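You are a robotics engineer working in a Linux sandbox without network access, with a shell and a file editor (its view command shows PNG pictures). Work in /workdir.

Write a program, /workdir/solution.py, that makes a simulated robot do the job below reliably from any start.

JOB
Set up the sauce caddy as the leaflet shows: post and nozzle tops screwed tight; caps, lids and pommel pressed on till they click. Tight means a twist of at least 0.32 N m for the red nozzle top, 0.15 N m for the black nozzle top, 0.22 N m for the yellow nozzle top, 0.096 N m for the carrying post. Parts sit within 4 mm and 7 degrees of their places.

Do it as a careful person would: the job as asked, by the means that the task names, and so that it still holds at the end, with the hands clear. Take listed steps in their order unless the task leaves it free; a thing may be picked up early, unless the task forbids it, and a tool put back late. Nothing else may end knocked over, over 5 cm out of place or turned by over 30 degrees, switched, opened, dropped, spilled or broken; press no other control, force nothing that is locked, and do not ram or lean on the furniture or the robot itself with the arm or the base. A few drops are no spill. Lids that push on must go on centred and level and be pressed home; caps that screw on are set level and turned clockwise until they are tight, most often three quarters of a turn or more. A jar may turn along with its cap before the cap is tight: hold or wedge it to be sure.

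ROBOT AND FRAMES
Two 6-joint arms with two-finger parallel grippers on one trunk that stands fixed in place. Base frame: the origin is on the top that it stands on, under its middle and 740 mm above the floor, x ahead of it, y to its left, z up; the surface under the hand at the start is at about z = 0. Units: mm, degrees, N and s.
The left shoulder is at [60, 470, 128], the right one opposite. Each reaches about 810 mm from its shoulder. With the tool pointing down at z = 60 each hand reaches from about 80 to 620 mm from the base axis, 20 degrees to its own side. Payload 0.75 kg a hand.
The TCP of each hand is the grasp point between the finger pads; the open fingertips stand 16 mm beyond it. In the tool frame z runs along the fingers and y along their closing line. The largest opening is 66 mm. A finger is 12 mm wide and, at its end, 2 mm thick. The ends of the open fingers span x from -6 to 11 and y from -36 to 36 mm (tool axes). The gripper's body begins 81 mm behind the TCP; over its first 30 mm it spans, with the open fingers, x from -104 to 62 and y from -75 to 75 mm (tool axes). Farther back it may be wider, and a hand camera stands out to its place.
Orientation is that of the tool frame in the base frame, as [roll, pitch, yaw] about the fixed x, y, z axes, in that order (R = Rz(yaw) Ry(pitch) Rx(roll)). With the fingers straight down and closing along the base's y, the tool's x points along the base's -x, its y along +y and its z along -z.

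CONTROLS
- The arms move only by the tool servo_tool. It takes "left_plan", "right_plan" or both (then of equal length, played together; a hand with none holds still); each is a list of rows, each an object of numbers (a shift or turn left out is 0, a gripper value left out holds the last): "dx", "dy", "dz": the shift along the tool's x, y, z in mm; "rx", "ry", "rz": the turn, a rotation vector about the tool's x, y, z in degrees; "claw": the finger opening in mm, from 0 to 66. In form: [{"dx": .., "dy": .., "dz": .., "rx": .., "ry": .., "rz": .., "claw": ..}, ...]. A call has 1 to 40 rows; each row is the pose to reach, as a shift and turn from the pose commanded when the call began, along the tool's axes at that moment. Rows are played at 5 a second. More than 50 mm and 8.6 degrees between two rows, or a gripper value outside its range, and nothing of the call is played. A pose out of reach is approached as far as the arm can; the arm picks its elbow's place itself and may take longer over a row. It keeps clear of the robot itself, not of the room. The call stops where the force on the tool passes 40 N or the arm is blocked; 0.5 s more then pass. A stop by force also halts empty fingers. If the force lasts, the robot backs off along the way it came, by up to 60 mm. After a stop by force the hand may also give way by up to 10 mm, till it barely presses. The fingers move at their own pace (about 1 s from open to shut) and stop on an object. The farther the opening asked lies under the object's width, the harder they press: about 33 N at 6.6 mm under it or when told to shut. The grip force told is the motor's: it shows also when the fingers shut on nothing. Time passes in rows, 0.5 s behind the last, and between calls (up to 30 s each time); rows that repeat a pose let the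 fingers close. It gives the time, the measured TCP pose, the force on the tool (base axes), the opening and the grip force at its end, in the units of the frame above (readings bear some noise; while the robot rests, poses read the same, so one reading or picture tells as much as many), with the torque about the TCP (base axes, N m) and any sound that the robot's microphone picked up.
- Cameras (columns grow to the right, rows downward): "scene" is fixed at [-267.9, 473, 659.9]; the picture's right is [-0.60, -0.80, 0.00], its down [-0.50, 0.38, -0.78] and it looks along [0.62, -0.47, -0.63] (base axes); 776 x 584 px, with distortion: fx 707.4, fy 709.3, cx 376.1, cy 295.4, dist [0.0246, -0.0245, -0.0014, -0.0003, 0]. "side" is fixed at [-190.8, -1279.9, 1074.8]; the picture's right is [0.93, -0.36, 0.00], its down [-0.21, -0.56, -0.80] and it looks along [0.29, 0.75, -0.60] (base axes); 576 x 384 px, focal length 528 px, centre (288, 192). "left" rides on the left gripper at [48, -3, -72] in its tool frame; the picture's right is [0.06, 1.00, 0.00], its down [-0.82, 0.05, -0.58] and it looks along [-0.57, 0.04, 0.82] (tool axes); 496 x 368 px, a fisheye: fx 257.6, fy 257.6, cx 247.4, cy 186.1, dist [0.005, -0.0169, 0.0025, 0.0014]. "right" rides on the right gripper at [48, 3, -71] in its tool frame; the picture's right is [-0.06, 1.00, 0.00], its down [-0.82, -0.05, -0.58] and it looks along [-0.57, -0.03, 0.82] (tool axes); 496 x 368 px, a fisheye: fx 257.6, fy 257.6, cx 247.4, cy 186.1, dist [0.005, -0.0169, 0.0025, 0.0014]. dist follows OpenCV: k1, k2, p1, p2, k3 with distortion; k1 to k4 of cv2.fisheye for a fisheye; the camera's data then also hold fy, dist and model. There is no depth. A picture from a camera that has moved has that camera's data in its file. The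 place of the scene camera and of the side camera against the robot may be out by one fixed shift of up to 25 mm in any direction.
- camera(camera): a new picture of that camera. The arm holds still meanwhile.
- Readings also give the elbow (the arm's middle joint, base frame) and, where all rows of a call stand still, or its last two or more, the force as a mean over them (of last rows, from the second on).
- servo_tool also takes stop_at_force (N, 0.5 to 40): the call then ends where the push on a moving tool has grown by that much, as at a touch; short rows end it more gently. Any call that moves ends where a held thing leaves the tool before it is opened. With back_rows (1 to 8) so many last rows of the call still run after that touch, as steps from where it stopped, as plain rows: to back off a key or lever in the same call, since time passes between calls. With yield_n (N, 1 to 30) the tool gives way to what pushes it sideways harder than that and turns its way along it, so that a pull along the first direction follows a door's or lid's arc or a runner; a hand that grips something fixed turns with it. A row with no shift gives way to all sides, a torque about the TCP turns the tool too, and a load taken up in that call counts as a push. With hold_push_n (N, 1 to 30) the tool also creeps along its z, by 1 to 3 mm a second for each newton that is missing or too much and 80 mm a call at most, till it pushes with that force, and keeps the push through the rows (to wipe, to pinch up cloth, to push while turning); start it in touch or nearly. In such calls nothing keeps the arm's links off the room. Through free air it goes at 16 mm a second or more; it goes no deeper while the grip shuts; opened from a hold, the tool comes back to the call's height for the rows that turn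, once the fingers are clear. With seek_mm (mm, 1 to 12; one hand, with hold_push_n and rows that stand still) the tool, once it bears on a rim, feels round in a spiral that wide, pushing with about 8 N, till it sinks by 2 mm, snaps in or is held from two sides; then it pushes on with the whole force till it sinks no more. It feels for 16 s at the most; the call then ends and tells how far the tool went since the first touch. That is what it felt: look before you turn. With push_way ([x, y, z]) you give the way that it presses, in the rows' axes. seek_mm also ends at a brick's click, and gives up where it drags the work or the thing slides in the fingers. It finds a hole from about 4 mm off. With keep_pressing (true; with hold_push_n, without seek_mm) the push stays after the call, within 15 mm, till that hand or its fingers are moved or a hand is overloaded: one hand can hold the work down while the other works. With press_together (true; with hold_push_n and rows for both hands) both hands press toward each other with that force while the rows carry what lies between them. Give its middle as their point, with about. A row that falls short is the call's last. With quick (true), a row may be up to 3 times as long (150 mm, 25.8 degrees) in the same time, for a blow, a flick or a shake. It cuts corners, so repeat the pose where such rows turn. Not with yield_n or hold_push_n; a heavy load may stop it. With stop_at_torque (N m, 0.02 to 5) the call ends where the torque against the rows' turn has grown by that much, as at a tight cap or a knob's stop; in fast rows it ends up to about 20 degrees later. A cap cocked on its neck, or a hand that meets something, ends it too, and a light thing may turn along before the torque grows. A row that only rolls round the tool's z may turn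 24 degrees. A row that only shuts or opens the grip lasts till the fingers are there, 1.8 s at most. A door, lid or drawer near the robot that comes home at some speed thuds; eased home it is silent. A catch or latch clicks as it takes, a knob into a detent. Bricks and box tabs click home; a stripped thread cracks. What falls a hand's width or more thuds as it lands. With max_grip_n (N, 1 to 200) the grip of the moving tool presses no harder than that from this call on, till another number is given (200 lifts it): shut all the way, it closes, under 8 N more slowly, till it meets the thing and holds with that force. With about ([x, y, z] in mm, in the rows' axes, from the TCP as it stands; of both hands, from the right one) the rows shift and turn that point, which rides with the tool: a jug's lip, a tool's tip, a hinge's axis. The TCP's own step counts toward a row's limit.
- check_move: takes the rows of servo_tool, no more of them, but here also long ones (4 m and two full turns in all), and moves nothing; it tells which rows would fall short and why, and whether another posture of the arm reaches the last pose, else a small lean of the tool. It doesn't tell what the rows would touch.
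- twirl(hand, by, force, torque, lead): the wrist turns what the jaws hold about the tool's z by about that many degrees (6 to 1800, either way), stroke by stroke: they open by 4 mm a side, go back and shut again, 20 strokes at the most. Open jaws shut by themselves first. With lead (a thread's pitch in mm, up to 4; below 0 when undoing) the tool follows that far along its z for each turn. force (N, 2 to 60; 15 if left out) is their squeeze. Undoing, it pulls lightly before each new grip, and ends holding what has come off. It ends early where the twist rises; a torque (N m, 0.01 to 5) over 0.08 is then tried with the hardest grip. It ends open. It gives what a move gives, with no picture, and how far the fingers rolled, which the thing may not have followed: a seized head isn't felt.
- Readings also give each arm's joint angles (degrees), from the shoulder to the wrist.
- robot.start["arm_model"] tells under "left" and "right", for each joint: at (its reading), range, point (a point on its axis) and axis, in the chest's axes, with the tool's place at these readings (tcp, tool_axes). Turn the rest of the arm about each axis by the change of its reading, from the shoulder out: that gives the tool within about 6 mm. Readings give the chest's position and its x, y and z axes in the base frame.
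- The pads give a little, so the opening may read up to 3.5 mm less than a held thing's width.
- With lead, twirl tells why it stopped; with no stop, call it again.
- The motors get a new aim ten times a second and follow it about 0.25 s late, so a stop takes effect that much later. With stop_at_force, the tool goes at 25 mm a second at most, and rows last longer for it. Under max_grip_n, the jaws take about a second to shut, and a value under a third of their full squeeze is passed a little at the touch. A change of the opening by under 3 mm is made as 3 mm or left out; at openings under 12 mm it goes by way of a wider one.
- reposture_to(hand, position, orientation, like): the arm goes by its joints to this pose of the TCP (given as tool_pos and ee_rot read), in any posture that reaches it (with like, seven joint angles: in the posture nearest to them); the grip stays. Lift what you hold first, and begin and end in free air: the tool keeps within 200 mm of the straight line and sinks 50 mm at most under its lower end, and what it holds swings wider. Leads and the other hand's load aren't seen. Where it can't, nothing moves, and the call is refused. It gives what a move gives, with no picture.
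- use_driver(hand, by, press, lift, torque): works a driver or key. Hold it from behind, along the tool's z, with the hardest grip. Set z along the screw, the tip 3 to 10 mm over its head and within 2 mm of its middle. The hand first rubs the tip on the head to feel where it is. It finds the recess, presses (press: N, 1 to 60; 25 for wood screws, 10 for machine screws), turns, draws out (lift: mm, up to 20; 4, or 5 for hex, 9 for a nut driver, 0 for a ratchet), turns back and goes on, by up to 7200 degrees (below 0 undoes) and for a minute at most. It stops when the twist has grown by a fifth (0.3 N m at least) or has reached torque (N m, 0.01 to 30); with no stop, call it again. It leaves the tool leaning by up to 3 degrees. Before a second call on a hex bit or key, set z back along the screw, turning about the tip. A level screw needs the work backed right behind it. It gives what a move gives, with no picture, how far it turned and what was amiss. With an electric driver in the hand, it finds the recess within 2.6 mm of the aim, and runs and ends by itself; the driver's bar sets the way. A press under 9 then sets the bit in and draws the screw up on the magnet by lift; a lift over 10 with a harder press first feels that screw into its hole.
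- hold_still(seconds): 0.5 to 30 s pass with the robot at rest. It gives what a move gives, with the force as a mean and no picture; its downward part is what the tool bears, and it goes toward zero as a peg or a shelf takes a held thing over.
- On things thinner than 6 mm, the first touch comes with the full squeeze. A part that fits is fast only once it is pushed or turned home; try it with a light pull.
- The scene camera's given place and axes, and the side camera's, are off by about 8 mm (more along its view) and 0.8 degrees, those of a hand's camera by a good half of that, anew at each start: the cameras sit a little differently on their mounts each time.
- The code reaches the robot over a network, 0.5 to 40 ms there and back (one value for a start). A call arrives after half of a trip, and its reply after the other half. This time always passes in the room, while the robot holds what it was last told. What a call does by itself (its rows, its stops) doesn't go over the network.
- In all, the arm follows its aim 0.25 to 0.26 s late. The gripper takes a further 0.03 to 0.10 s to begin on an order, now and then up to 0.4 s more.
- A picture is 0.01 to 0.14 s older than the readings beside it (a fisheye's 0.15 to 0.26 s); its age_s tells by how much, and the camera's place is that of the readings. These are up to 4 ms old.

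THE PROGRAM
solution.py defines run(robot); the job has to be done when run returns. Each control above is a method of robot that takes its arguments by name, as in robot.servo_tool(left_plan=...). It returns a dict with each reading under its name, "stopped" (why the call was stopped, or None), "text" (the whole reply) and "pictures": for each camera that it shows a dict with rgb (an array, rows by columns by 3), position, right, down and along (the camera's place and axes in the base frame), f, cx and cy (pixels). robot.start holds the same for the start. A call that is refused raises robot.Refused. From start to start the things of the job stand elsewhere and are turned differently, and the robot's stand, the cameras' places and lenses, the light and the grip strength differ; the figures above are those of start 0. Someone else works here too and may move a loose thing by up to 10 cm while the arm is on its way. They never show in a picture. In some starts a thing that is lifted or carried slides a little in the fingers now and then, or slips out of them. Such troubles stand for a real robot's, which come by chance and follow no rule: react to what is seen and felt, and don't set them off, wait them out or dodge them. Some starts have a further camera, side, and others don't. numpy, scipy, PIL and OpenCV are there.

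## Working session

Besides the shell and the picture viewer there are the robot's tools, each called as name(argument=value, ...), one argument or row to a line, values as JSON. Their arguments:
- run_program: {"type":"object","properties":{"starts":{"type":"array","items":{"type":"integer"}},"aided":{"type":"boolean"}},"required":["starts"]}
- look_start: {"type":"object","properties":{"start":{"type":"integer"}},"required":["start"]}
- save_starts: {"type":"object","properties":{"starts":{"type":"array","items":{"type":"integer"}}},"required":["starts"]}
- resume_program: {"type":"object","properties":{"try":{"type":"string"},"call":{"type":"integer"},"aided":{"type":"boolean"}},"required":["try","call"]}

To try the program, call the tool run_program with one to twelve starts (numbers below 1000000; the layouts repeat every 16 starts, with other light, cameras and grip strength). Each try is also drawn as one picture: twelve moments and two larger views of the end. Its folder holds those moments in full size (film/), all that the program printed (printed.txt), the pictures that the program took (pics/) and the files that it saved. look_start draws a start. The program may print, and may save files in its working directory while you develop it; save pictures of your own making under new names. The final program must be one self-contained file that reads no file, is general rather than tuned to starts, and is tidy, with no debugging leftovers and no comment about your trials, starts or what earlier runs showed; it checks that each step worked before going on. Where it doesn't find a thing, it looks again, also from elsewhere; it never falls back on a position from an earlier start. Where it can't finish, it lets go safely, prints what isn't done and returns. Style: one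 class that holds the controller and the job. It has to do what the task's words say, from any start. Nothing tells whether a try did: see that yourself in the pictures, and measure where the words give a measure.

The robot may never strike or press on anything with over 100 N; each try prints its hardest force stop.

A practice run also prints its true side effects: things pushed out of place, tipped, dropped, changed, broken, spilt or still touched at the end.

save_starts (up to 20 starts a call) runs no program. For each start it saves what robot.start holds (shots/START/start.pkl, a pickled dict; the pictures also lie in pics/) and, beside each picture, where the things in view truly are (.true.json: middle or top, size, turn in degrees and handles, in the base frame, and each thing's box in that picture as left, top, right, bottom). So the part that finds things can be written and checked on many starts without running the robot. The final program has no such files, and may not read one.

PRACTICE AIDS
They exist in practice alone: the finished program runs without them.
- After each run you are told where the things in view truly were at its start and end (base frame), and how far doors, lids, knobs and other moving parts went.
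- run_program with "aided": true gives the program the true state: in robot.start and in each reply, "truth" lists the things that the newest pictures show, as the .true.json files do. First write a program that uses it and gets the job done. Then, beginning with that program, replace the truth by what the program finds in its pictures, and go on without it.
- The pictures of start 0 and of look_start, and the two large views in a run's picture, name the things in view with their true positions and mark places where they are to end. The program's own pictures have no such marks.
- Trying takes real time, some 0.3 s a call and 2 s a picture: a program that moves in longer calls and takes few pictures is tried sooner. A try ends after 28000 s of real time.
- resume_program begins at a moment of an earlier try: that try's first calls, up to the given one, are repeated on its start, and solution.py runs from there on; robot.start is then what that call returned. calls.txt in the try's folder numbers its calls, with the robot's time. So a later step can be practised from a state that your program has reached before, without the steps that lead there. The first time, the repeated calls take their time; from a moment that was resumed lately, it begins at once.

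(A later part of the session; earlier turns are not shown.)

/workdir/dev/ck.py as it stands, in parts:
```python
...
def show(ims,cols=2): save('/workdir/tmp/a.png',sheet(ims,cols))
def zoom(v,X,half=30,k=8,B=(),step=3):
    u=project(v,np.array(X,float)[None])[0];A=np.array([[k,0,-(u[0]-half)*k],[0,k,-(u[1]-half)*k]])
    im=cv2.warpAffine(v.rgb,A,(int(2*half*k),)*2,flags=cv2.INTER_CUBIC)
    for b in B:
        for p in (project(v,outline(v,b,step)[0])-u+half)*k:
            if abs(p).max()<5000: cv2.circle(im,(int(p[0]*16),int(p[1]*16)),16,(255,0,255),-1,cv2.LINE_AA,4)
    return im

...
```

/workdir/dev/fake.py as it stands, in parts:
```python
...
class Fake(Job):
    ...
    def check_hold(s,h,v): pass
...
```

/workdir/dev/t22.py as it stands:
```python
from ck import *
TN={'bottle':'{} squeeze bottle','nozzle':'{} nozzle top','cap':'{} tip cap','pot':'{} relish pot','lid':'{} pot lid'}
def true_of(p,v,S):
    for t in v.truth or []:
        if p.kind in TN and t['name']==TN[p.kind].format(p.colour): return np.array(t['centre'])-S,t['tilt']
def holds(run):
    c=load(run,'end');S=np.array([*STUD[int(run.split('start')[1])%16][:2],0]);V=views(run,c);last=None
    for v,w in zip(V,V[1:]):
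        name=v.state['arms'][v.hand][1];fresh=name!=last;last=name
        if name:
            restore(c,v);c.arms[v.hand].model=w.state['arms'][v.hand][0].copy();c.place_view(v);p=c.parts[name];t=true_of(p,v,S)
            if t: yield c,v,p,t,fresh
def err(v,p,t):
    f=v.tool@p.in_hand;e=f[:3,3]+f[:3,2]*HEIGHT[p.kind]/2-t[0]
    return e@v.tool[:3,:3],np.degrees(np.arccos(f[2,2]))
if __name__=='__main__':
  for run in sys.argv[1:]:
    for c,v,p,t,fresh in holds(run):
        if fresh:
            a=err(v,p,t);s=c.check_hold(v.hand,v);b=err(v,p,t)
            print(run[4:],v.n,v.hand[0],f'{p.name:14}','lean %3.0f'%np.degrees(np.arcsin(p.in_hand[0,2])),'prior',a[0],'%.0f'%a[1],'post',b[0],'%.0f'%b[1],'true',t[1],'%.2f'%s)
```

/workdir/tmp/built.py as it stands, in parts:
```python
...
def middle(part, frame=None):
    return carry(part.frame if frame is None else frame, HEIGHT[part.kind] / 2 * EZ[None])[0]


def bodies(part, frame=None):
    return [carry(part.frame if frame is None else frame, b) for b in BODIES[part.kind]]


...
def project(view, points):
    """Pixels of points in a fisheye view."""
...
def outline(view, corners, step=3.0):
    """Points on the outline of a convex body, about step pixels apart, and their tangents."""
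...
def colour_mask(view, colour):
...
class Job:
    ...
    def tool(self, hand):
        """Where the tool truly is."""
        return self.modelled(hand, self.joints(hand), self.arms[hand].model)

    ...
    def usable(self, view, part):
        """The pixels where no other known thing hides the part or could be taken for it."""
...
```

View /workdir/runs/038_start22/film.png

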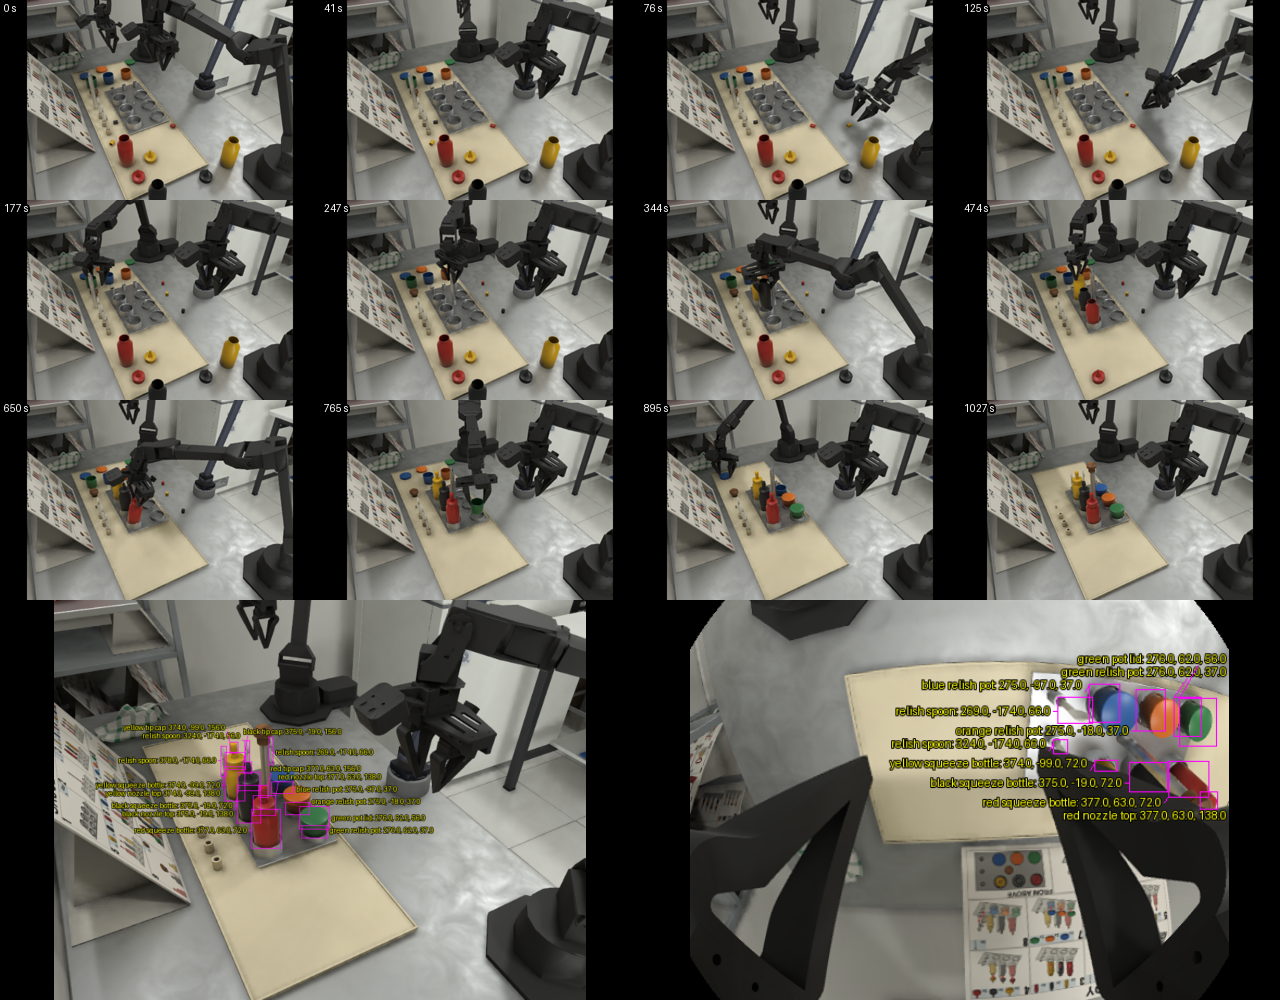

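```bash
cd /workdir; sed -n 185,302p runs/038_start16/out.txt | cut -c1-230; cat dev/t32.py
```

```text
  check_hold left -> 0.78 <[-2.4 -1.3 16.8] z[ -0.3  -0.  -57.3]> [372]
  sight red bottle -> 0.78 <[ 48.  113.5  15.4] z[-0.   0.  57.3]> [372]
   entered [0. 0. 0.] [ 0.2  0.3 17.8] [ 1.3 -0.8 10.3]
   entered [-0.4 -0.4  0. ] [-1.8 -0.9 17.1] [ 0.4 -2.8 10.6]
   entered [ 0.  -0.4  0. ] [ 0.5 -0.4 17. ] [ 2.1 -0.6 10. ]
   entered [-0.8  0.4  0. ] [-1.7  0.1 17.5] [ 0.3 -0.3 10.2]
  check_hold left -> 0.97 <[-2.  -1.5 16.3] z[ -0.3   0.  -57.3]> [402]
  sight red bottle -> 0.72 <[ 48.4 113.7  15.4] z[-0.   0.  57.3]> [402]
   entered [0.  1.2 0. ] [ 0.4  1.3 17.9] [ 1.1 -1.8 10.7]
   entered [ 0.  -1.2  0. ] [ 0.  -0.7 15.2] [0.7 1.5 4.2]
   down [-0.3  0.8  4.5]
  reach_round red nozzle -> left  [414]
   [432 servo_tool] stopped in row 25 (left hand): the torque grew by the amount asked; the commanded pose is now the measured one
   [440 servo_tool] stopped in row 4 (left hand): the force on the tool passed its limit at 40 N (the readings are from after the stop); the commanded pose is now the measured one
   cant 12.5 [-0.  -0.7 -1.3] [-0.5  0.9  0. ]
   twists [ 0.  9. 22. 26. 38. 42. 52. 63. 73.]
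  sight red nozzle -> 0.74 <[ 47.4 115.7 117. ] z[ 0.   0.  57.3]> [455]
MARK red_nozzle call 455 t=672.6
mount red nozzle -> None  [455]
>mount yellow cap [455] t=672.6
  inspect yellow cap -> None <[-161.2  -82.5   -0.3] z[-0.   0.  57.3]> [455]
  >take yellow cap {cost=2.97 hand=right grip=<[ 0.1  0.5 21. ] z[ -0.    0.  -57.3]> gap=36.00 goal=<[ 48.5 -44.9 147. ] z[ 0.   0.  57.3]>} [455] t=672.6
    refit yellow cap -> True 0.93 <[-161.1  -82.2   -0.3] z[-0.  -0.  57.3]> [459]
    refit yellow cap -> True 0.87 <[-161.   -82.4   -0.6] z[-0.  -0.  57.3]> [461]
  take yellow cap -> True  [464]
  check_hold right -> 0.93 <[-1.5 -0.5 19.4] z[ -0.1  -0.  -57.3]> [466]
  sight yellow nozzle -> 0.65 <[ 48.3 -42.1 117. ] z[ 0.   0.  57.3]> [466]
   entered [0. 0. 0.] [-0.  -0.2 19.4] [-0.8 -0.5  6.7]
   press 6 [0.  0.1 0.8] [5.3, 7.3, 8.7] False
   [472 servo_tool] heard: snap
   press 11 [ 0.3 -1.  -0.4] [7.7, 9.1, 14.3] True
  sight yellow cap -> 0.77 <[ 48.6 -42.2 147. ] z[ 0.   0.  57.3]> [476]
MARK yellow_cap call 476 t=697.1
mount yellow cap -> None  [476]
>mount black cap [476] t=697.1
  inspect black cap -> None <[-150.7  130.2    0.1] z[ 0.  -0.  57.3]> [476]
  >take black cap {cost=2.68 hand=right grip=<[-0.8 -1.5 20.9] z[  6.   10.3 -56. ]> gap=36.00 goal=<[ 47.7  34.2 147. ] z[ 0.  -0.  57.3]>} [476] t=697.1
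    refit black cap -> True 0.94 <[-150.8  130.2   -0.2] z[-0.  -0.  57.3]> [478]
    refit black cap -> True 0.84 <[-153.2  130.1    0.2] z[-0.  -0.  57.3]> [482]
  take black cap -> True  [488]
  check_hold right -> 0.92 <[ 4.3 -0.1 23.8] z[-12.1  -0.  -56. ]> [490]
  sight black nozzle -> 0.73 <[ 47.8  37.5 117. ] z[ 0.   0.  57.3]> [490]
   entered [0. 0. 0.] [-0.5  0.4 18.8] [ 0.7 -1.4  8.3]
   press 6 [ 1.1 -0.   6.1] [8.6, 15.4, 5.0] False
   press 11 [-2.3 -0.8  1.5] [-5.5, -10.5, 0.1] False
   [500 servo_tool] heard: snap
   press 16 [-1.5  0.9  0.2] [4.1, 5.9, 17.0] True
  sight black cap -> 0.89 <[ 47.8  37.4 147. ] z[ 0.   0.  57.3]> [504]
MARK black_cap call 504 t=726.1
mount black cap -> None  [504]
>mount red cap [504] t=726.1
  inspect red cap -> None <[-179.4  220.3   -0.2] z[ 0.  -0.  57.3]> [504]
  >take red cap {cost=3.00 hand=left grip=<[ 0.5  0.1 21. ] z[  0.   -0.  -57.3]> gap=36.00 goal=<[ 48.4 116.3 147. ] z[ 0.  -0.  57.3]>} [504] t=726.1
    refit red cap -> True 0.93 <[-180.6  220.8   -0.2] z[-0.  -0.  57.3]> [507]
    refit red cap -> True 0.81 <[-181.5  220.7   -0.3] z[-0.  -0.  57.3]> [509]
  take red cap -> True  [515]
  check_hold left -> 0.58 <[-5.6 -0.1 28.9] z[ -0.1   0.  -57.3]> [517]
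  sight red nozzle -> 0.54 <[ 47.5 115.3 117. ] z[ 0.   0.  57.3]> [517]
   entered [0. 0. 0.] [ 0.3  0.  19.4] [ 1.2 -1.3  8.4]
   press 6 [ 1.  -1.7  3.7] [1.3, -2.5, 7.2] False
   press 11 [0.7 0.3 3.3] [-5.9, 10.0, 4.8] False
   press 16 [ 0.7 -1.5  1.8] [-6.0, 7.5, 11.0] False
   press 21 [ -0.8   0.3 -16.9] [0.9, -2.6, 4.9] False
   press 26 [ -3.4  -5.1 -23.8] [1.4, -6.0, 19.7] False
   press 31 [ -2.4  -5.6 -27.5] [6.8, -15.4, 31.6] False
   [527 servo_tool] stopped in row 3 (left hand): the force on the tool passed its limit at 40 N (the readings are from after the stop); the commanded pose is now the measured one
   press 36 [ -2.9  -5.2 -27. ] [-4.9, 9.4, -2.5] False
   [529 servo_tool] heard: thud
  sight red cap -> 0.00 <[ 47.2 115.3 147. ] z[ 0.   0.  57.3]> [532]
  sight red cap -> 0.00 <[ 47.4 115.3 147. ] z[ 0.   0.  57.3]> [535]
!mount red cap Trouble('the red cap does not sit in its place') [535]
red cap: the red cap does not sit in its place
>recover red cap [535] t=760.4
MARK trouble535 call 535 t=760.4
  sight red cap -> 0.00 <[ 47.5 115.4 149. ] z[ 0.   0.  57.3]> [539]
  find red cap -> None <[-1.  57.4 22. ] z[41.3 39.7  0. ]> [543]
recover red cap -> None  [543]
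>mount red cap [543] t=772.0
    refit red cap -> False 0.91 <[14.9 67.4 21.7] z[-53.  -21.7   0. ]> [546]
  inspect red cap -> None <[14.9 67.4 21.7] z[-53.  -21.7   0. ]> [546]
  righting red cap -> {cost=37.66 hand=right grip=<[-11.9  -0.   19.4] z[ 41.1   0.  -40. ]> gap=23 goal=<[-177.7  205.3    1.2] z[-5.   8.6 56.4]>}  [546]
  >take red cap {cost=37.66 hand=right grip=<[-11.9  -0.   19.4] z[ 41.1   0.  -40. ]> gap=23 goal=<[-177.7  205.3    1.2] z[-5.   8.6 56.4]>} [546] t=782.3
    refit red cap -> True 0.81 <[13.6 67.6 21.7] z[-53.1 -21.6   0. ]> [548]
    !refit red cap Trouble('the red cap is not where it was') [552]
  !take red cap Trouble('the red cap is not where it was') [552]
!mount red cap Trouble('the red cap is not where it was') [552]
red cap: the red cap is not where it was
>recover red cap [552] t=790.7
MARK trouble552 call 552 t=790.7
  !find red cap Trouble('the red cap is nowhere to be seen') [578]
!recover red cap Trouble('the red cap is nowhere to be seen') [578]
red cap: the red cap is nowhere to be seen
>recover red cap [578] t=842.8
MARK trouble578 call 578 t=842.8
  !find red cap Trouble('the red cap is nowhere to be seen') [599]
!recover red cap Trouble('the red cap is nowhere to be seen') [599]
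red cap: the red cap is nowhere to be seen
>recover red cap [599] t=884.7
MARK trouble599 call 599 t=884.7
  !find red cap Trouble('the red cap is nowhere to be seen') [621]
!recover red cap Trouble('the red cap is nowhere to be seen') [621]
red cap: the red cap is nowhere to be seen
>recover red cap [621] t=930.5
MARK trouble621 call 621 t=930.5
  find red cap -> None <[-3.1 61.1 22. ] z[56.6  9.2 -0. ]> [633]
recover red cap -> None  [633]
>mount red cap [633] t=954.0
    refit red cap -> False 0.93 <[14.4 66.  21.7] z[-53.3 -20.9   0. ]> [636]
  inspect red cap -> None <[14.4 66.  21.7] z[-53.3 -20.9   0. ]> [636]
  righting red cap -> {cost=45.46 hand=right grip=<[-11.4   0.   20.1] z[ 37.7  -0.  -43.2]> gap=23 goal=<[-177.4  205.4    1.2] z[-7.   7.  56.4]>}  [636]
  >take red cap {cost=45.46 hand=right grip=<[-11.4   0.   20.1] z[ 37.7  -0.  -43.2]> gap=23 goal=<[-177.4  205.4    1.2] z[-7.   7.  56.4]>} [636] t=962.5
    refit red cap -> True 0.82 <[12.9 67.8 21.7] z[-52.8 -22.3   0. ]> [639]
    !refit red cap Trouble('the red cap is not where it was') [641]
  !take red cap Trouble('the red cap is not where it was') [641]
!mount red cap Trouble('the red cap is not where it was') [641]
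red cap: the red cap is not where it was
>mount green pot [641] t=975.2
  >take green pot {cost=3.21 hand=right grip=<[ 0.5 -0.1 44.5] z[ -0.   -0.  -57.3]> gap=66.00 goal=<[-53.4 115.1  15. ] z[ 0.  -0.  57.3]>} [641] t=975.2
"calls with true tool pose (model of nearest picture)"
from ck import *
run=sys.argv[1];a,b=int(sys.argv[2]),int(sys.argv[3])
D=pickle.load(open(f'/workdir/runs/{run}/log.pkl','rb'));st=None
S=np.array([*STUD[int(run.split('start')[1])%16][:2],0]);words=sys.argv[4].split(',') if len(sys.argv)>4 else []
for e in D['log']:
    if e['name']=='camera':
        st=e['state']
        if a<=e['n']<=b: print(e['n'],'cam',[(t['name'][:12],(np.array(t['centre'])-S).round(1).tolist(),t['yaw'],t['tilt']) for t in e['r'].get('truth',[]) if any(w in t['name'] for w in words)],st['by'][-3:-1])
    elif a<=e['n']<=b:
        r=e['r'];k=e['k'];h='left' if 'left_plan' in k or k.get('hand')=='left' else 'right';p=k.get(h+'_plan',[{}])
        T=pose(r[h+'_tool_pos'],Rotation.from_euler('xyz',r[h+'_ee_rot'],degrees=True).as_matrix());q=backward(h,T);m=st['arms'][h][0]
        M=pose(-m[14:])@forward(h,q+joint_errors(m,q))
        print(e['n'],e['name'][:5],h[0],len(p),'claw',p[0].get('claw'),'pad',carry(M,PAD[None])[0],'z',(M[:3,2]*57.3).round(),'gap',r[h+'_finger_gap'],'F',r[h+'_force'],'STOP' if r['stopped'] else '',r.get('heard') or '')
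```

```bash
cd /workdir/dev; python t32.py 038_start16 432 445 "red nozzle,red squeeze"; python t32.py 038_start16 505 535 "red tip,red nozzle"; cat w2.py; python w2.py 038_start16 507 509 517 532 548 552
```

```text
432 servo l 25 claw None pad [ 49.9 117.1 125.6] z [ -0.  -0. -57.] gap 38.8 F [-3.6, 6.1, 0.1] STOP 
433 servo l 3 claw 52.0 pad [ 54.8 112.3 134.4] z [  1.  -1. -57.] gap 51.8 F [-8.2, 12.5, -4.3]  
434 servo l 8 claw None pad [ 53.9 111.8 134.4] z [  1.  -1. -57.] gap 51.8 F [-3.3, 5.3, -0.7]  
435 servo l 1 claw None pad [ 53.  111.5 133.9] z [  1.  -1. -57.] gap 51.8 F [1.2, -2.6, 3.0]  
436 servo l 1 claw None pad [ 49.4 117.  125.7] z [ -0.   0. -57.] gap 51.8 F [1.0, -0.5, 3.7]  
437 servo l 1 claw None pad [ 46.6 114.9 124.7] z [ -0.   0. -57.] gap 51.8 F [-8.4, 12.7, -2.3]  
438 servo l 1 claw None pad [ 48.1 114.6 124.4] z [  0.   0. -57.] gap 51.8 F [-1.3, 3.3, 1.0]  
439 servo l 2 claw 0.0 pad [ 49.  115.  124.5] z [  0.   0. -57.] gap 37.8 F [-9.4, 13.5, 0.1]  
440 servo l 5 claw None pad [ 44.9 121.7 126.4] z [  2.  -3. -57.] gap 37.8 F [-7.6, 11.6, -0.3] STOP 
441 servo l 2 claw None pad [ 37.4 132.8 126.2] z [  6. -10. -56.] gap 37.8 F [9.3, -17.2, 9.9]  
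442 servo l 4 claw None pad [ 37.  132.9 126.2] z [  6. -10. -56.] gap 37.8 F [9.1, -13.8, 8.8]  
443 servo l 4 claw None pad [ 36.7 133.3 126.2] z [  6. -10. -56.] gap 37.8 F [3.5, -8.6, 5.0]  
444 servo l 4 claw None pad [ 36.6 133.4 126.1] z [  5. -10. -56.] gap 37.8 F [5.0, -11.6, 8.2]  
445 servo l 4 claw None pad [ 36.5 133.4 126.1] z [  5. -10. -56.] gap 37.8 F [1.2, -7.2, 5.3]  
505 servo r 11 claw None pad [ -43.1 -244.2  283.9] z [  1.   1. -57.] gap 36.0 F [4.5, 5.5, 4.6]  
506 servo l 11 claw 36.0 pad [-180.2  220.7   47.7] z [  0.   0. -57.] gap 35.7 F [0.6, -2.4, 5.2]  
507 cam [('red nozzle t', [48.0, 116.0, 138.0], 108.0, 0), ('red tip cap', [-181.0, 221.0, 9.0], -62.0, 0)] ['take', 'look']
508 servo l 3 claw None pad [-180.   221.4   13.4] z [ -0.  -0. -57.] gap 35.7 F [-0.8, -1.7, 4.2]  
509 cam [('red nozzle t', [48.0, 116.0, 138.0], 108.0, 0), ('red tip cap', [-181.0, 221.0, 9.0], -62.0, 0)] ['take', 'look']
510 servo l 1 claw None pad [-180.2  222.     9.5] z [ -0.   0. -57.] gap 35.7 F [-0.1, 1.4, 2.8]  
511 servo l 1 claw None pad [-180.6  221.4    9.2] z [  0.   0. -57.] gap 35.7 F [1.2, -3.4, -2.8]  
512 servo l 1 claw None pad [-182.5  219.4   10.4] z [ -0.  -0. -57.] gap 35.7 F [0.5, 0.4, -6.7]  
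513 servo l 1 claw None pad [-182.6  220.9    9.7] z [ -0.  -0. -57.] gap 35.7 F [1.1, -9.6, -1.8]  
514 servo l 2 claw 0.0 pad [-181.9  221.7    9.1] z [  0.  -0. -57.] gap 12.9 F [1.4, -7.9, -1.2]  
515 servo l 4 claw None pad [-181.6  218.9   37.3] z [  0.  -0. -57.] gap 12.9 F [-0.3, 0.2, -8.2]  
516 servo l 10 claw None pad [ 49.4 143.8 183.3] z [ -0.   0. -57.] gap 12.9 F [-8.1, 12.6, -5.4]  
517 cam [('red nozzle t', [48.0, 116.0, 138.0], 108.0, 0), ('red tip cap', [50.0, 143.0, 183.0], -31.0, 0)] ['size_up', 'look']
518 servo l 1 claw None pad [ 46.4 117.  185. ] z [  0.  -0. -57.] gap 12.9 F [-8.1, 13.4, -5.8]  
519 servo l 1 claw None pad [ 43.3 111.1 184.8] z [  0.   0. -57.] gap 12.9 F [-9.1, 14.2, -7.0]  
520 servo l 4 claw None pad [ 44.3 109.9 173.8] z [  0.  -0. -57.] gap 12.9 F [9.5, -14.3, 5.2]  
521 servo l 3 claw None pad [ 45.3 108.1 169.1] z [  0.  -0. -57.] gap 12.9 F [1.3, -2.5, 7.2]  
522 servo l 3 claw None pad [ 45.1 110.1 168.7] z [ -0.   0. -57.] gap 12.9 F [-5.9, 10.0, 4.8]  
523 servo l 3 claw None pad [ 45.1 108.3 167.2] z [ -0.   0. -57.] gap 12.9 F [-6.0, 7.5, 11.0]  
524 servo l 3 claw None pad [ 43.6 110.1 148.5] z [ -1.   2. -57.] gap 12.9 F [0.9, -2.6, 4.9]  
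525 servo l 3 claw None pad [ 40.9 104.7 141.6] z [ -0.   0. -57.] gap 12.9 F [1.4, -6.0, 19.7]  
526 servo l 3 claw None pad [ 42.  104.2 137.9] z [ -0.   0. -57.] gap 12.2 F [6.8, -15.4, 31.6]  
527 servo l 3 claw None pad [ 41.4 104.6 138.4] z [ -0.  -0. -57.] gap 12.2 F [-4.9, 9.4, -2.5] STOP 
528 servo l 3 claw None pad [ 41.4 105.2 137.3] z [  0.  -0. -57.] gap 12.2 F [0.8, -4.8, 31.4]  
529 servo l 4 claw 36.0 pad [ 41.7 103.4 139.7] z [  0.  -0. -57.] gap 36.4 F [-5.7, 7.6, -3.8]  thud
530 servo l 3 claw None pad [ 42.9 101.4 141.1] z [  0.  -1. -57.] gap 36.4 F [-0.5, 1.8, 2.9]  
531 servo l 3 claw None pad [ 41.8 101.2 163.8] z [  0.  -1. -57.] gap 36.4 F [-3.3, 6.7, -5.5]  
532 cam [('red nozzle t', [47.0, 116.0, 138.0], 108.0, 0), ('red tip cap', [5.0, 63.0, 22.0], 112.0, 90)] ['come_off', 'look']
533 servo l 10 claw None pad [ 42.  102.  137.8] z [  1.  -1. -57.] gap 36.4 F [0.2, -1.0, 7.4]  
534 servo l 3 claw None pad [ 40.7 103.8 163. ] z [  0.  -0. -57.] gap 36.4 F [-5.6, 7.6, -4.5]  
535 cam [('red nozzle t', [47.0, 116.0, 138.0], 108.0, 0), ('red tip cap', [5.0, 63.0, 22.0], 112.0, 90)] ['come_off', 'look']
from ck import *
# python w2.py RUN part n...  overlay state AFTER the look (next snapshot)
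run=sys.argv[1];ns=[int(a) for a in sys.argv[2:]];c=load(run,'end');ims=[]
V=views(run,c)
for v,w in zip(V,V[1:]+V[-1:]):
    if v.n in ns:
        restore(c,v)
        B=[TRAY,PLATE]+fixt()+[b for p in c.standing_about() for b in bodies(p)]+c.held_bodies(v)
        k=1.3 if len(ns)>4 else 1.9
        im=draw(v,B,k,7);cv2.putText(im,str(v.n),(5,20),0,.7,(255,255,255),2);ims.append(im)
show(ims,3 if len(ns)>4 else 2)
```

View /workdir/tmp/a.png

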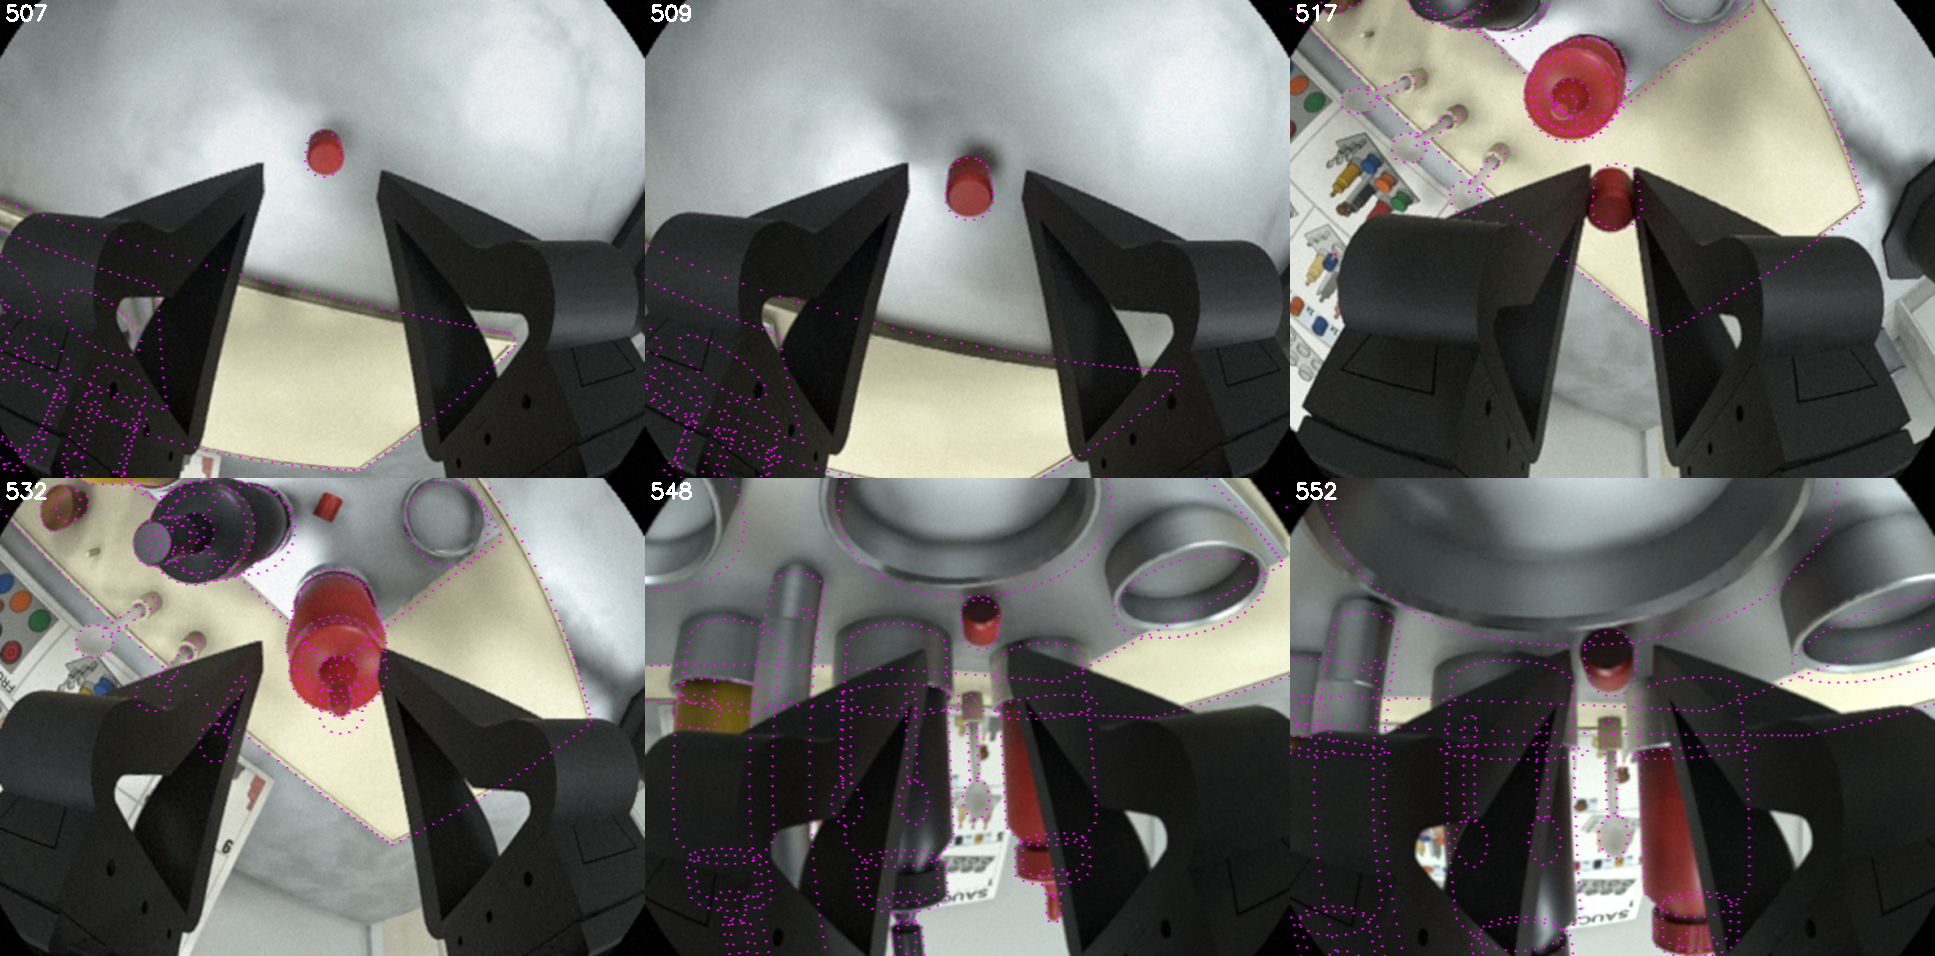

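```bash
cd /workdir/dev; cat ck.py; cat t28.py; sed -n 195,235p ../runs/038_start25/out.txt | cut -c1-220
```

```text
import sys,pickle,glob,time;sys.path[:0]=['/workdir/src']
from f_steps import *
from u1 import dots,save,sheet,STUD
np.set_printoptions(suppress=True,linewidth=170,precision=1)
def load(run,name,cls=Job):
    c=cls.__new__(cls);n,d=pickle.load(open(glob.glob(f'/workdir/runs/{run}')[0]+f'/ck_{name}.pkl','rb'));vars(c).update(d)
    for a,v in dict(plate=np.eye(4),whim=0.,dice=np.random.default_rng(0)).items(): vars(c).setdefault(a,v)
    for p in c.parts.values():
        if p.colour in('steel','pale'): p.colour='grey'
        vars(p).setdefault('missed_at',[])
    return c
class Cam:
    def camera(s,camera): return s.r
def views(run,c,which=None):
    "views of a run's log, placed with c's calibration"
    D=pickle.load(open(f'/workdir/runs/{run}/log.pkl','rb'));c.robot=Cam();V=[];now=c.now
    for e in D['log']:
        if e['name']=='camera' and e['k']['camera'] in SIDE:
            c.robot.r=e['r'];c.now=e['last'];v=c.snap(e['k']['camera']);c.place_view(v);v.n=e['n'];v.state=e.get('state');v.now=e['last'];v.truth=e['r'].get('truth');v.gain=c.gains[v.hand];V.append(v)
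    c.now=now;return V
def fixt():
    return [lathe((r,top-.01),(r,top))+[x,y,0] for x,y,r,top in FIXTURES]
def draw(v,B,k=1.6,step=5,im=None,col=(255,0,255)):
    return dots(v,np.vstack([outline(v,b,step)[0] for b in B]),k,im,col)
def show(ims,cols=2): save('/workdir/tmp/a.png',sheet(ims,cols))
def zoom(v,X,half=30,k=8,B=(),step=3):
    u=project(v,np.array(X,float)[None])[0];A=np.array([[k,0,-(u[0]-half)*k],[0,k,-(u[1]-half)*k]])
    im=cv2.warpAffine(v.rgb,A,(int(2*half*k),)*2,flags=cv2.INTER_CUBIC)
    for b in B:
        for p in (project(v,outline(v,b,step)[0])-u+half)*k:
            if abs(p).max()<5000: cv2.circle(im,(int(p[0]*16),int(p[1]*16)),16,(255,0,255),-1,cv2.LINE_AA,4)
    return im

def restore(c,v):
    "puts c into the state at view v"
    for k,(f,i,d) in v.state['parts'].items(): p=c.parts[k];p.frame,p.in_hand,p.done=f,i,d
    for h,(m,n) in v.state['arms'].items(): c.arms[h].held=n and c.parts[n];c.arms[h].model=m.copy()
    c.plate=v.state.get('plate',np.eye(4));c.now=v.now;c.place_view(v);v.gain=v.state['gains'][v.hand]
import e_job; e_job.Job=Job
from t22 import *
E=[]
for run in sys.argv[1:]:
    for c,v,p,t,fresh in holds(run):
        if fresh:
            a=err(v,p,t);s=c.check_hold(v.hand,v);b=err(v,p,t);E.append(b[0])
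            if np.linalg.norm(b[0])>2.2 or s<.65 or abs(b[1]-t[1])>2: print(run[4:],v.n,v.hand[0],f'{p.name:14}','prior',a[0],'%.0f'%a[1],'post',b[0],'%.0f'%b[1],'true',t[1],'%.2f'%s)
print(len(E),np.std(E,0))
  reach_round red nozzle -> left  [405]
   cant 12.5 [ 2.4 -1.5  0.2] [-0.7  0.7  0. ]
   twists [  0.  -9. -15.   4.  25.  39.  38.  44.]
   cant 14.5 [-1.  -0.9 -0.6] [-0.7  0.7  0. ]
   twists [ 0. 20. 38. 38. 60. 54.]
  sight red nozzle -> 0.87 <[ 49.2 119.9 117. ] z[ 0.   0.  57.3]> [450]
MARK red_nozzle call 450 t=702.6
mount red nozzle -> None  [450]
>mount yellow cap [450] t=702.6
  inspect yellow cap -> None <[167.2 183.1  15.8] z[57.  -5.4 -0. ]> [450]
  righting yellow cap -> {cost=inf}  [450]
!mount yellow cap Trouble('there is no way to take the yellow cap') [450]
yellow cap: there is no way to take the yellow cap
>recover yellow cap [450] t=702.6
MARK trouble450 call 450 t=702.6
  find yellow cap -> None <[175.5 180.7   9. ] z[ 0.  -0.  57.3]> [452]
recover yellow cap -> None  [452]
>mount yellow cap [452] t=707.1
    refit yellow cap -> False 0.85 <[166.6 181.9  15.8] z[57.1 -4.6  0. ]> [454]
    refit yellow cap -> True 0.88 <[165.8 182.3  15.7] z[57.2 -3.8  0. ]> [456]
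    refit yellow cap -> True 0.85 <[166.5 182.1  15.7] z[57.1 -4.9 -0. ]> [458]
  inspect yellow cap -> None <[166.5 182.1  15.7] z[57.1 -4.9 -0. ]> [458]
  righting yellow cap -> {cost=inf}  [458]
!mount yellow cap Trouble('there is no way to take the yellow cap') [458]
yellow cap: there is no way to take the yellow cap
>recover yellow cap [458] t=714.6
MARK trouble458 call 458 t=714.6
  find yellow cap -> None <[165.7 181.8  16. ] z[57.1 -4.3  0. ]> [460]
recover yellow cap -> None  [460]
>mount yellow cap [460] t=718.8
    refit yellow cap -> True 0.80 <[165.4 182.4  15.8] z[57.2 -3.5 -0. ]> [462]
  inspect yellow cap -> None <[165.4 182.4  15.8] z[57.2 -3.5 -0. ]> [462]
  righting yellow cap -> {cost=inf}  [462]
!mount yellow cap Trouble('there is no way to take the yellow cap') [462]
yellow cap: there is no way to take the yellow cap
>recover yellow cap [462] t=721.2
MARK trouble462 call 462 t=721.2
  find yellow cap -> None <[166.8 181.5  16. ] z[57.1 -4.4  0. ]> [464]
recover yellow cap -> None  [464]
>mount yellow cap [464] t=725.2
    refit yellow cap -> True 0.77 <[163.1 183.4  15.8] z[ 56.3 -10.6  -0. ]> [466]
```

```bash
cd /workdir/dev; cat t22.py; python t28.py 038_start16 038_start22 038_start25 038_start28; grep -n "yellow cap" ../runs/038_start25/out.txt | cut -c1-220 | awk 'NR<30 || NR>52'
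```

```text
from ck import *
TN={'bottle':'{} squeeze bottle','nozzle':'{} nozzle top','cap':'{} tip cap','pot':'{} relish pot','lid':'{} pot lid'}
def true_of(p,v,S):
    for t in v.truth or []:
        if p.kind in TN and t['name']==TN[p.kind].format(p.colour): return np.array(t['centre'])-S,t['tilt']
def holds(run):
    c=load(run,'end');S=np.array([*STUD[int(run.split('start')[1])%16][:2],0]);V=views(run,c);last=None
    for v,w in zip(V,V[1:]):
        name=v.state['arms'][v.hand][1];fresh=name!=last;last=name
        if name:
            restore(c,v);c.arms[v.hand].model=w.state['arms'][v.hand][0].copy();c.place_view(v);p=c.parts[name];t=true_of(p,v,S)
            if t: yield c,v,p,t,fresh
def err(v,p,t):
    f=v.tool@p.in_hand;e=f[:3,3]+f[:3,2]*HEIGHT[p.kind]/2-t[0]
    return e@v.tool[:3,:3],np.degrees(np.arccos(f[2,2]))
if __name__=='__main__':
  for run in sys.argv[1:]:
    for c,v,p,t,fresh in holds(run):
        if fresh:
            a=err(v,p,t);s=c.check_hold(v.hand,v);b=err(v,p,t)
            print(run[4:],v.n,v.hand[0],f'{p.name:14}','lean %3.0f'%np.degrees(np.arcsin(p.in_hand[0,2])),'prior',a[0],'%.0f'%a[1],'post',b[0],'%.0f'%b[1],'true',t[1],'%.2f'%s)
start16 57 l yellow cap     prior [ 0.8  0.4 -0.8] 10 post [-1.2  0.1  2.8] 10 true 10 0.80
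start16 73 l black cap      prior [-0.8  1.7  0.7] 10 post [-2.7  1.5  5.7] 10 true 10 0.55
start16 91 r red cap        prior [-1.6  1.6  0.5] 10 post [-1.5  1.6  0. ] 10 true 10 0.69
start16 196 l black bottle   prior [0.1 1.4 1.8] 0 post [-0.   0.4  1.4] 0 true 0 0.56
start16 217 l red bottle     prior [-0.2  1.2  0.9] 0 post [ 0.2  0.7 -0.5] 0 true 0 0.60
start16 517 l red cap        prior [ 0.8  1.6 -0. ] 0 post [-4.2  1.4  8. ] 0 true 0 0.57
start22 53 l yellow cap     prior [ 0.5 -0.3  3.2] 10 post [-3.3 -0.1  2.3] 10 true 7 0.73
start22 82 l black cap      prior [ 1.1 -0.7  1.5] 10 post [-2.2 -0.5  4.5] 10 true 10 0.69
start25 60 l black cap      prior [2.5 1.2 0.2] 90 post [ 0.   0.9 -0.4] 90 true 90 0.62
start25 475 l yellow cap     prior [ 1.4 -0.  -4.5] 89 post [-1.4 -0.8 -0.9] 89 true 92 0.92
start25 525 l black cap      prior [-4.1  2.1  1.6] 1 post [-1.2  1.8  0.9] 1 true 1 0.66
start25 546 l red cap        prior [3.9 1.7 1.8] 1 post [-2.1  1.3  2.5] 1 true 2 0.88
start28 50 l yellow cap     prior [-2.2  0.7  0.6] 11 post [-0.3  0.2  2.6] 11 true 7 0.90
start28 85 l black cap      prior [0.8 1.1 1.1] 10 post [-0.8  0.9  5.2] 10 true 10 0.78
start28 107 l red cap        prior [-0.1  1.2  1. ] 10 post [-1.5  0.9  4.6] 10 true 10 0.80
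80 [1.  0.6 1.7]
9:   yellow cap <[184.  180.9  15.9] z[-56.3  10.8   0. ]>
22:  refit yellow cap -> False 0.90 <[167.2 183.1  15.8] z[57.  -5.4 -0. ]> [30]
23:inspect yellow cap -> None <[167.2 183.1  15.8] z[57.  -5.4 -0. ]> [30]
24:righting yellow cap -> {cost=inf}  [30]
91:inspect yellow cap -> None <[167.2 183.1  15.8] z[57.  -5.4 -0. ]> [180]
92:righting yellow cap -> {cost=inf}  [180]
114:inspect yellow cap -> None <[167.2 183.1  15.8] z[57.  -5.4 -0. ]> [216]
115:righting yellow cap -> {cost=inf}  [216]
129:inspect yellow cap -> None <[167.2 183.1  15.8] z[57.  -5.4 -0. ]> [237]
130:righting yellow cap -> {cost=inf}  [237]
203:>mount yellow cap [450] t=702.6
204:  inspect yellow cap -> None <[167.2 183.1  15.8] z[57.  -5.4 -0. ]> [450]
205:  righting yellow cap -> {cost=inf}  [450]
206:!mount yellow cap Trouble('there is no way to take the yellow cap') [450]
207:yellow cap: there is no way to take the yellow cap
208:>recover yellow cap [450] t=702.6
210:  find yellow cap -> None <[175.5 180.7   9. ] z[ 0.  -0.  57.3]> [452]
211:recover yellow cap -> None  [452]
212:>mount yellow cap [452] t=707.1
213:    refit yellow cap -> False 0.85 <[166.6 181.9  15.8] z[57.1 -4.6  0. ]> [454]
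214:    refit yellow cap -> True 0.88 <[165.8 182.3  15.7] z[57.2 -3.8  0. ]> [456]
215:    refit yellow cap -> True 0.85 <[166.5 182.1  15.7] z[57.1 -4.9 -0. ]> [458]
216:  inspect yellow cap -> None <[166.5 182.1  15.7] z[57.1 -4.9 -0. ]> [458]
217:  righting yellow cap -> {cost=inf}  [458]
218:!mount yellow cap Trouble('there is no way to take the yellow cap') [458]
219:yellow cap: there is no way to take the yellow cap
220:>recover yellow cap [458] t=714.6
222:  find yellow cap -> None <[165.7 181.8  16. ] z[57.1 -4.3  0. ]> [460]
223:recover yellow cap -> None  [460]
250:  take yellow cap -> True  [487]
252:    refit yellow cap -> True 0.92 <[-154.4   17.6   -0.1] z[-0.  -0.  57.3]> [494]
254:  inspect yellow cap -> None <[-154.4   17.6   -0.1] z[-0.  -0.  57.3]> [494]
255:  >take yellow cap {cost=7.42 hand=right grip=<[ 0.4 -0.2 21. ] z[ -0.   -0.  -57.3]> gap=36.00 goal=<[ 48.7 -37.9 147. ] z[-0.  -0.  57.3]>} [494] t=774.6
256:    refit yellow cap -> True 0.94 <[-154.2   18.5   -0.1] z[-0.   0.  57.3]> [496]
257:    refit yellow cap -> True 0.93 <[-154.7   18.7   -0.5] z[-0.   0.  57.3]> [498]
258:  take yellow cap -> True  [501]
265:  sight yellow cap -> 0.63 <[ 48.2 -38.6 147. ] z[ 0.   0.  57.3]> [512]
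267:mount yellow cap -> None  [512]
```

```bash
cd /workdir/dev; cat > t44.py <<'EOF'
from t22 import *
ims=[]
want={'038_start16':[57,73,517],'038_start22':[53,82],'038_start28':[85,107],'038_start25':[546]}
for run,ns in want.items():
    for c,v,p,t,fresh in holds(run):
        if v.n in ns:
            f=v.tool@p.in_hand;ft=f.copy();ft[:3,3]=t[0]-f[:3,2]*9;ft[:3,3]+=v.tool[:3,1]*((f[:3,3]-ft[:3,3])@v.tool[:3,1])
            s=c.check_hold(v.hand,v);g=v.tool@p.in_hand
            X=middle(p,f);im=zoom(v,X,32,7,bodies(p,g))
            u=project(v,X[None])[0]
            for q in (project(v,outline(v,bodies(p,ft)[0],3)[0])-u+32)*7: cv2.circle(im,(int(q[0]),int(q[1])),1,(0,255,0),-1)
            m=colour_mask(v,p.colour)*100+c.usable(v,p)*60
            w=SimpleNamespace(**{**vars(v),'rgb':np.dstack([m]*3).astype(np.uint8)})
            cv2.putText(im,f'{run[9:]}:{v.n}',(5,20),0,.7,(255,255,255),2)
            ims+= [im,zoom(w,X,32,7,bodies(p,g))]
show(ims,4)
EOF
python t44.py
```

```text
(no output)
```

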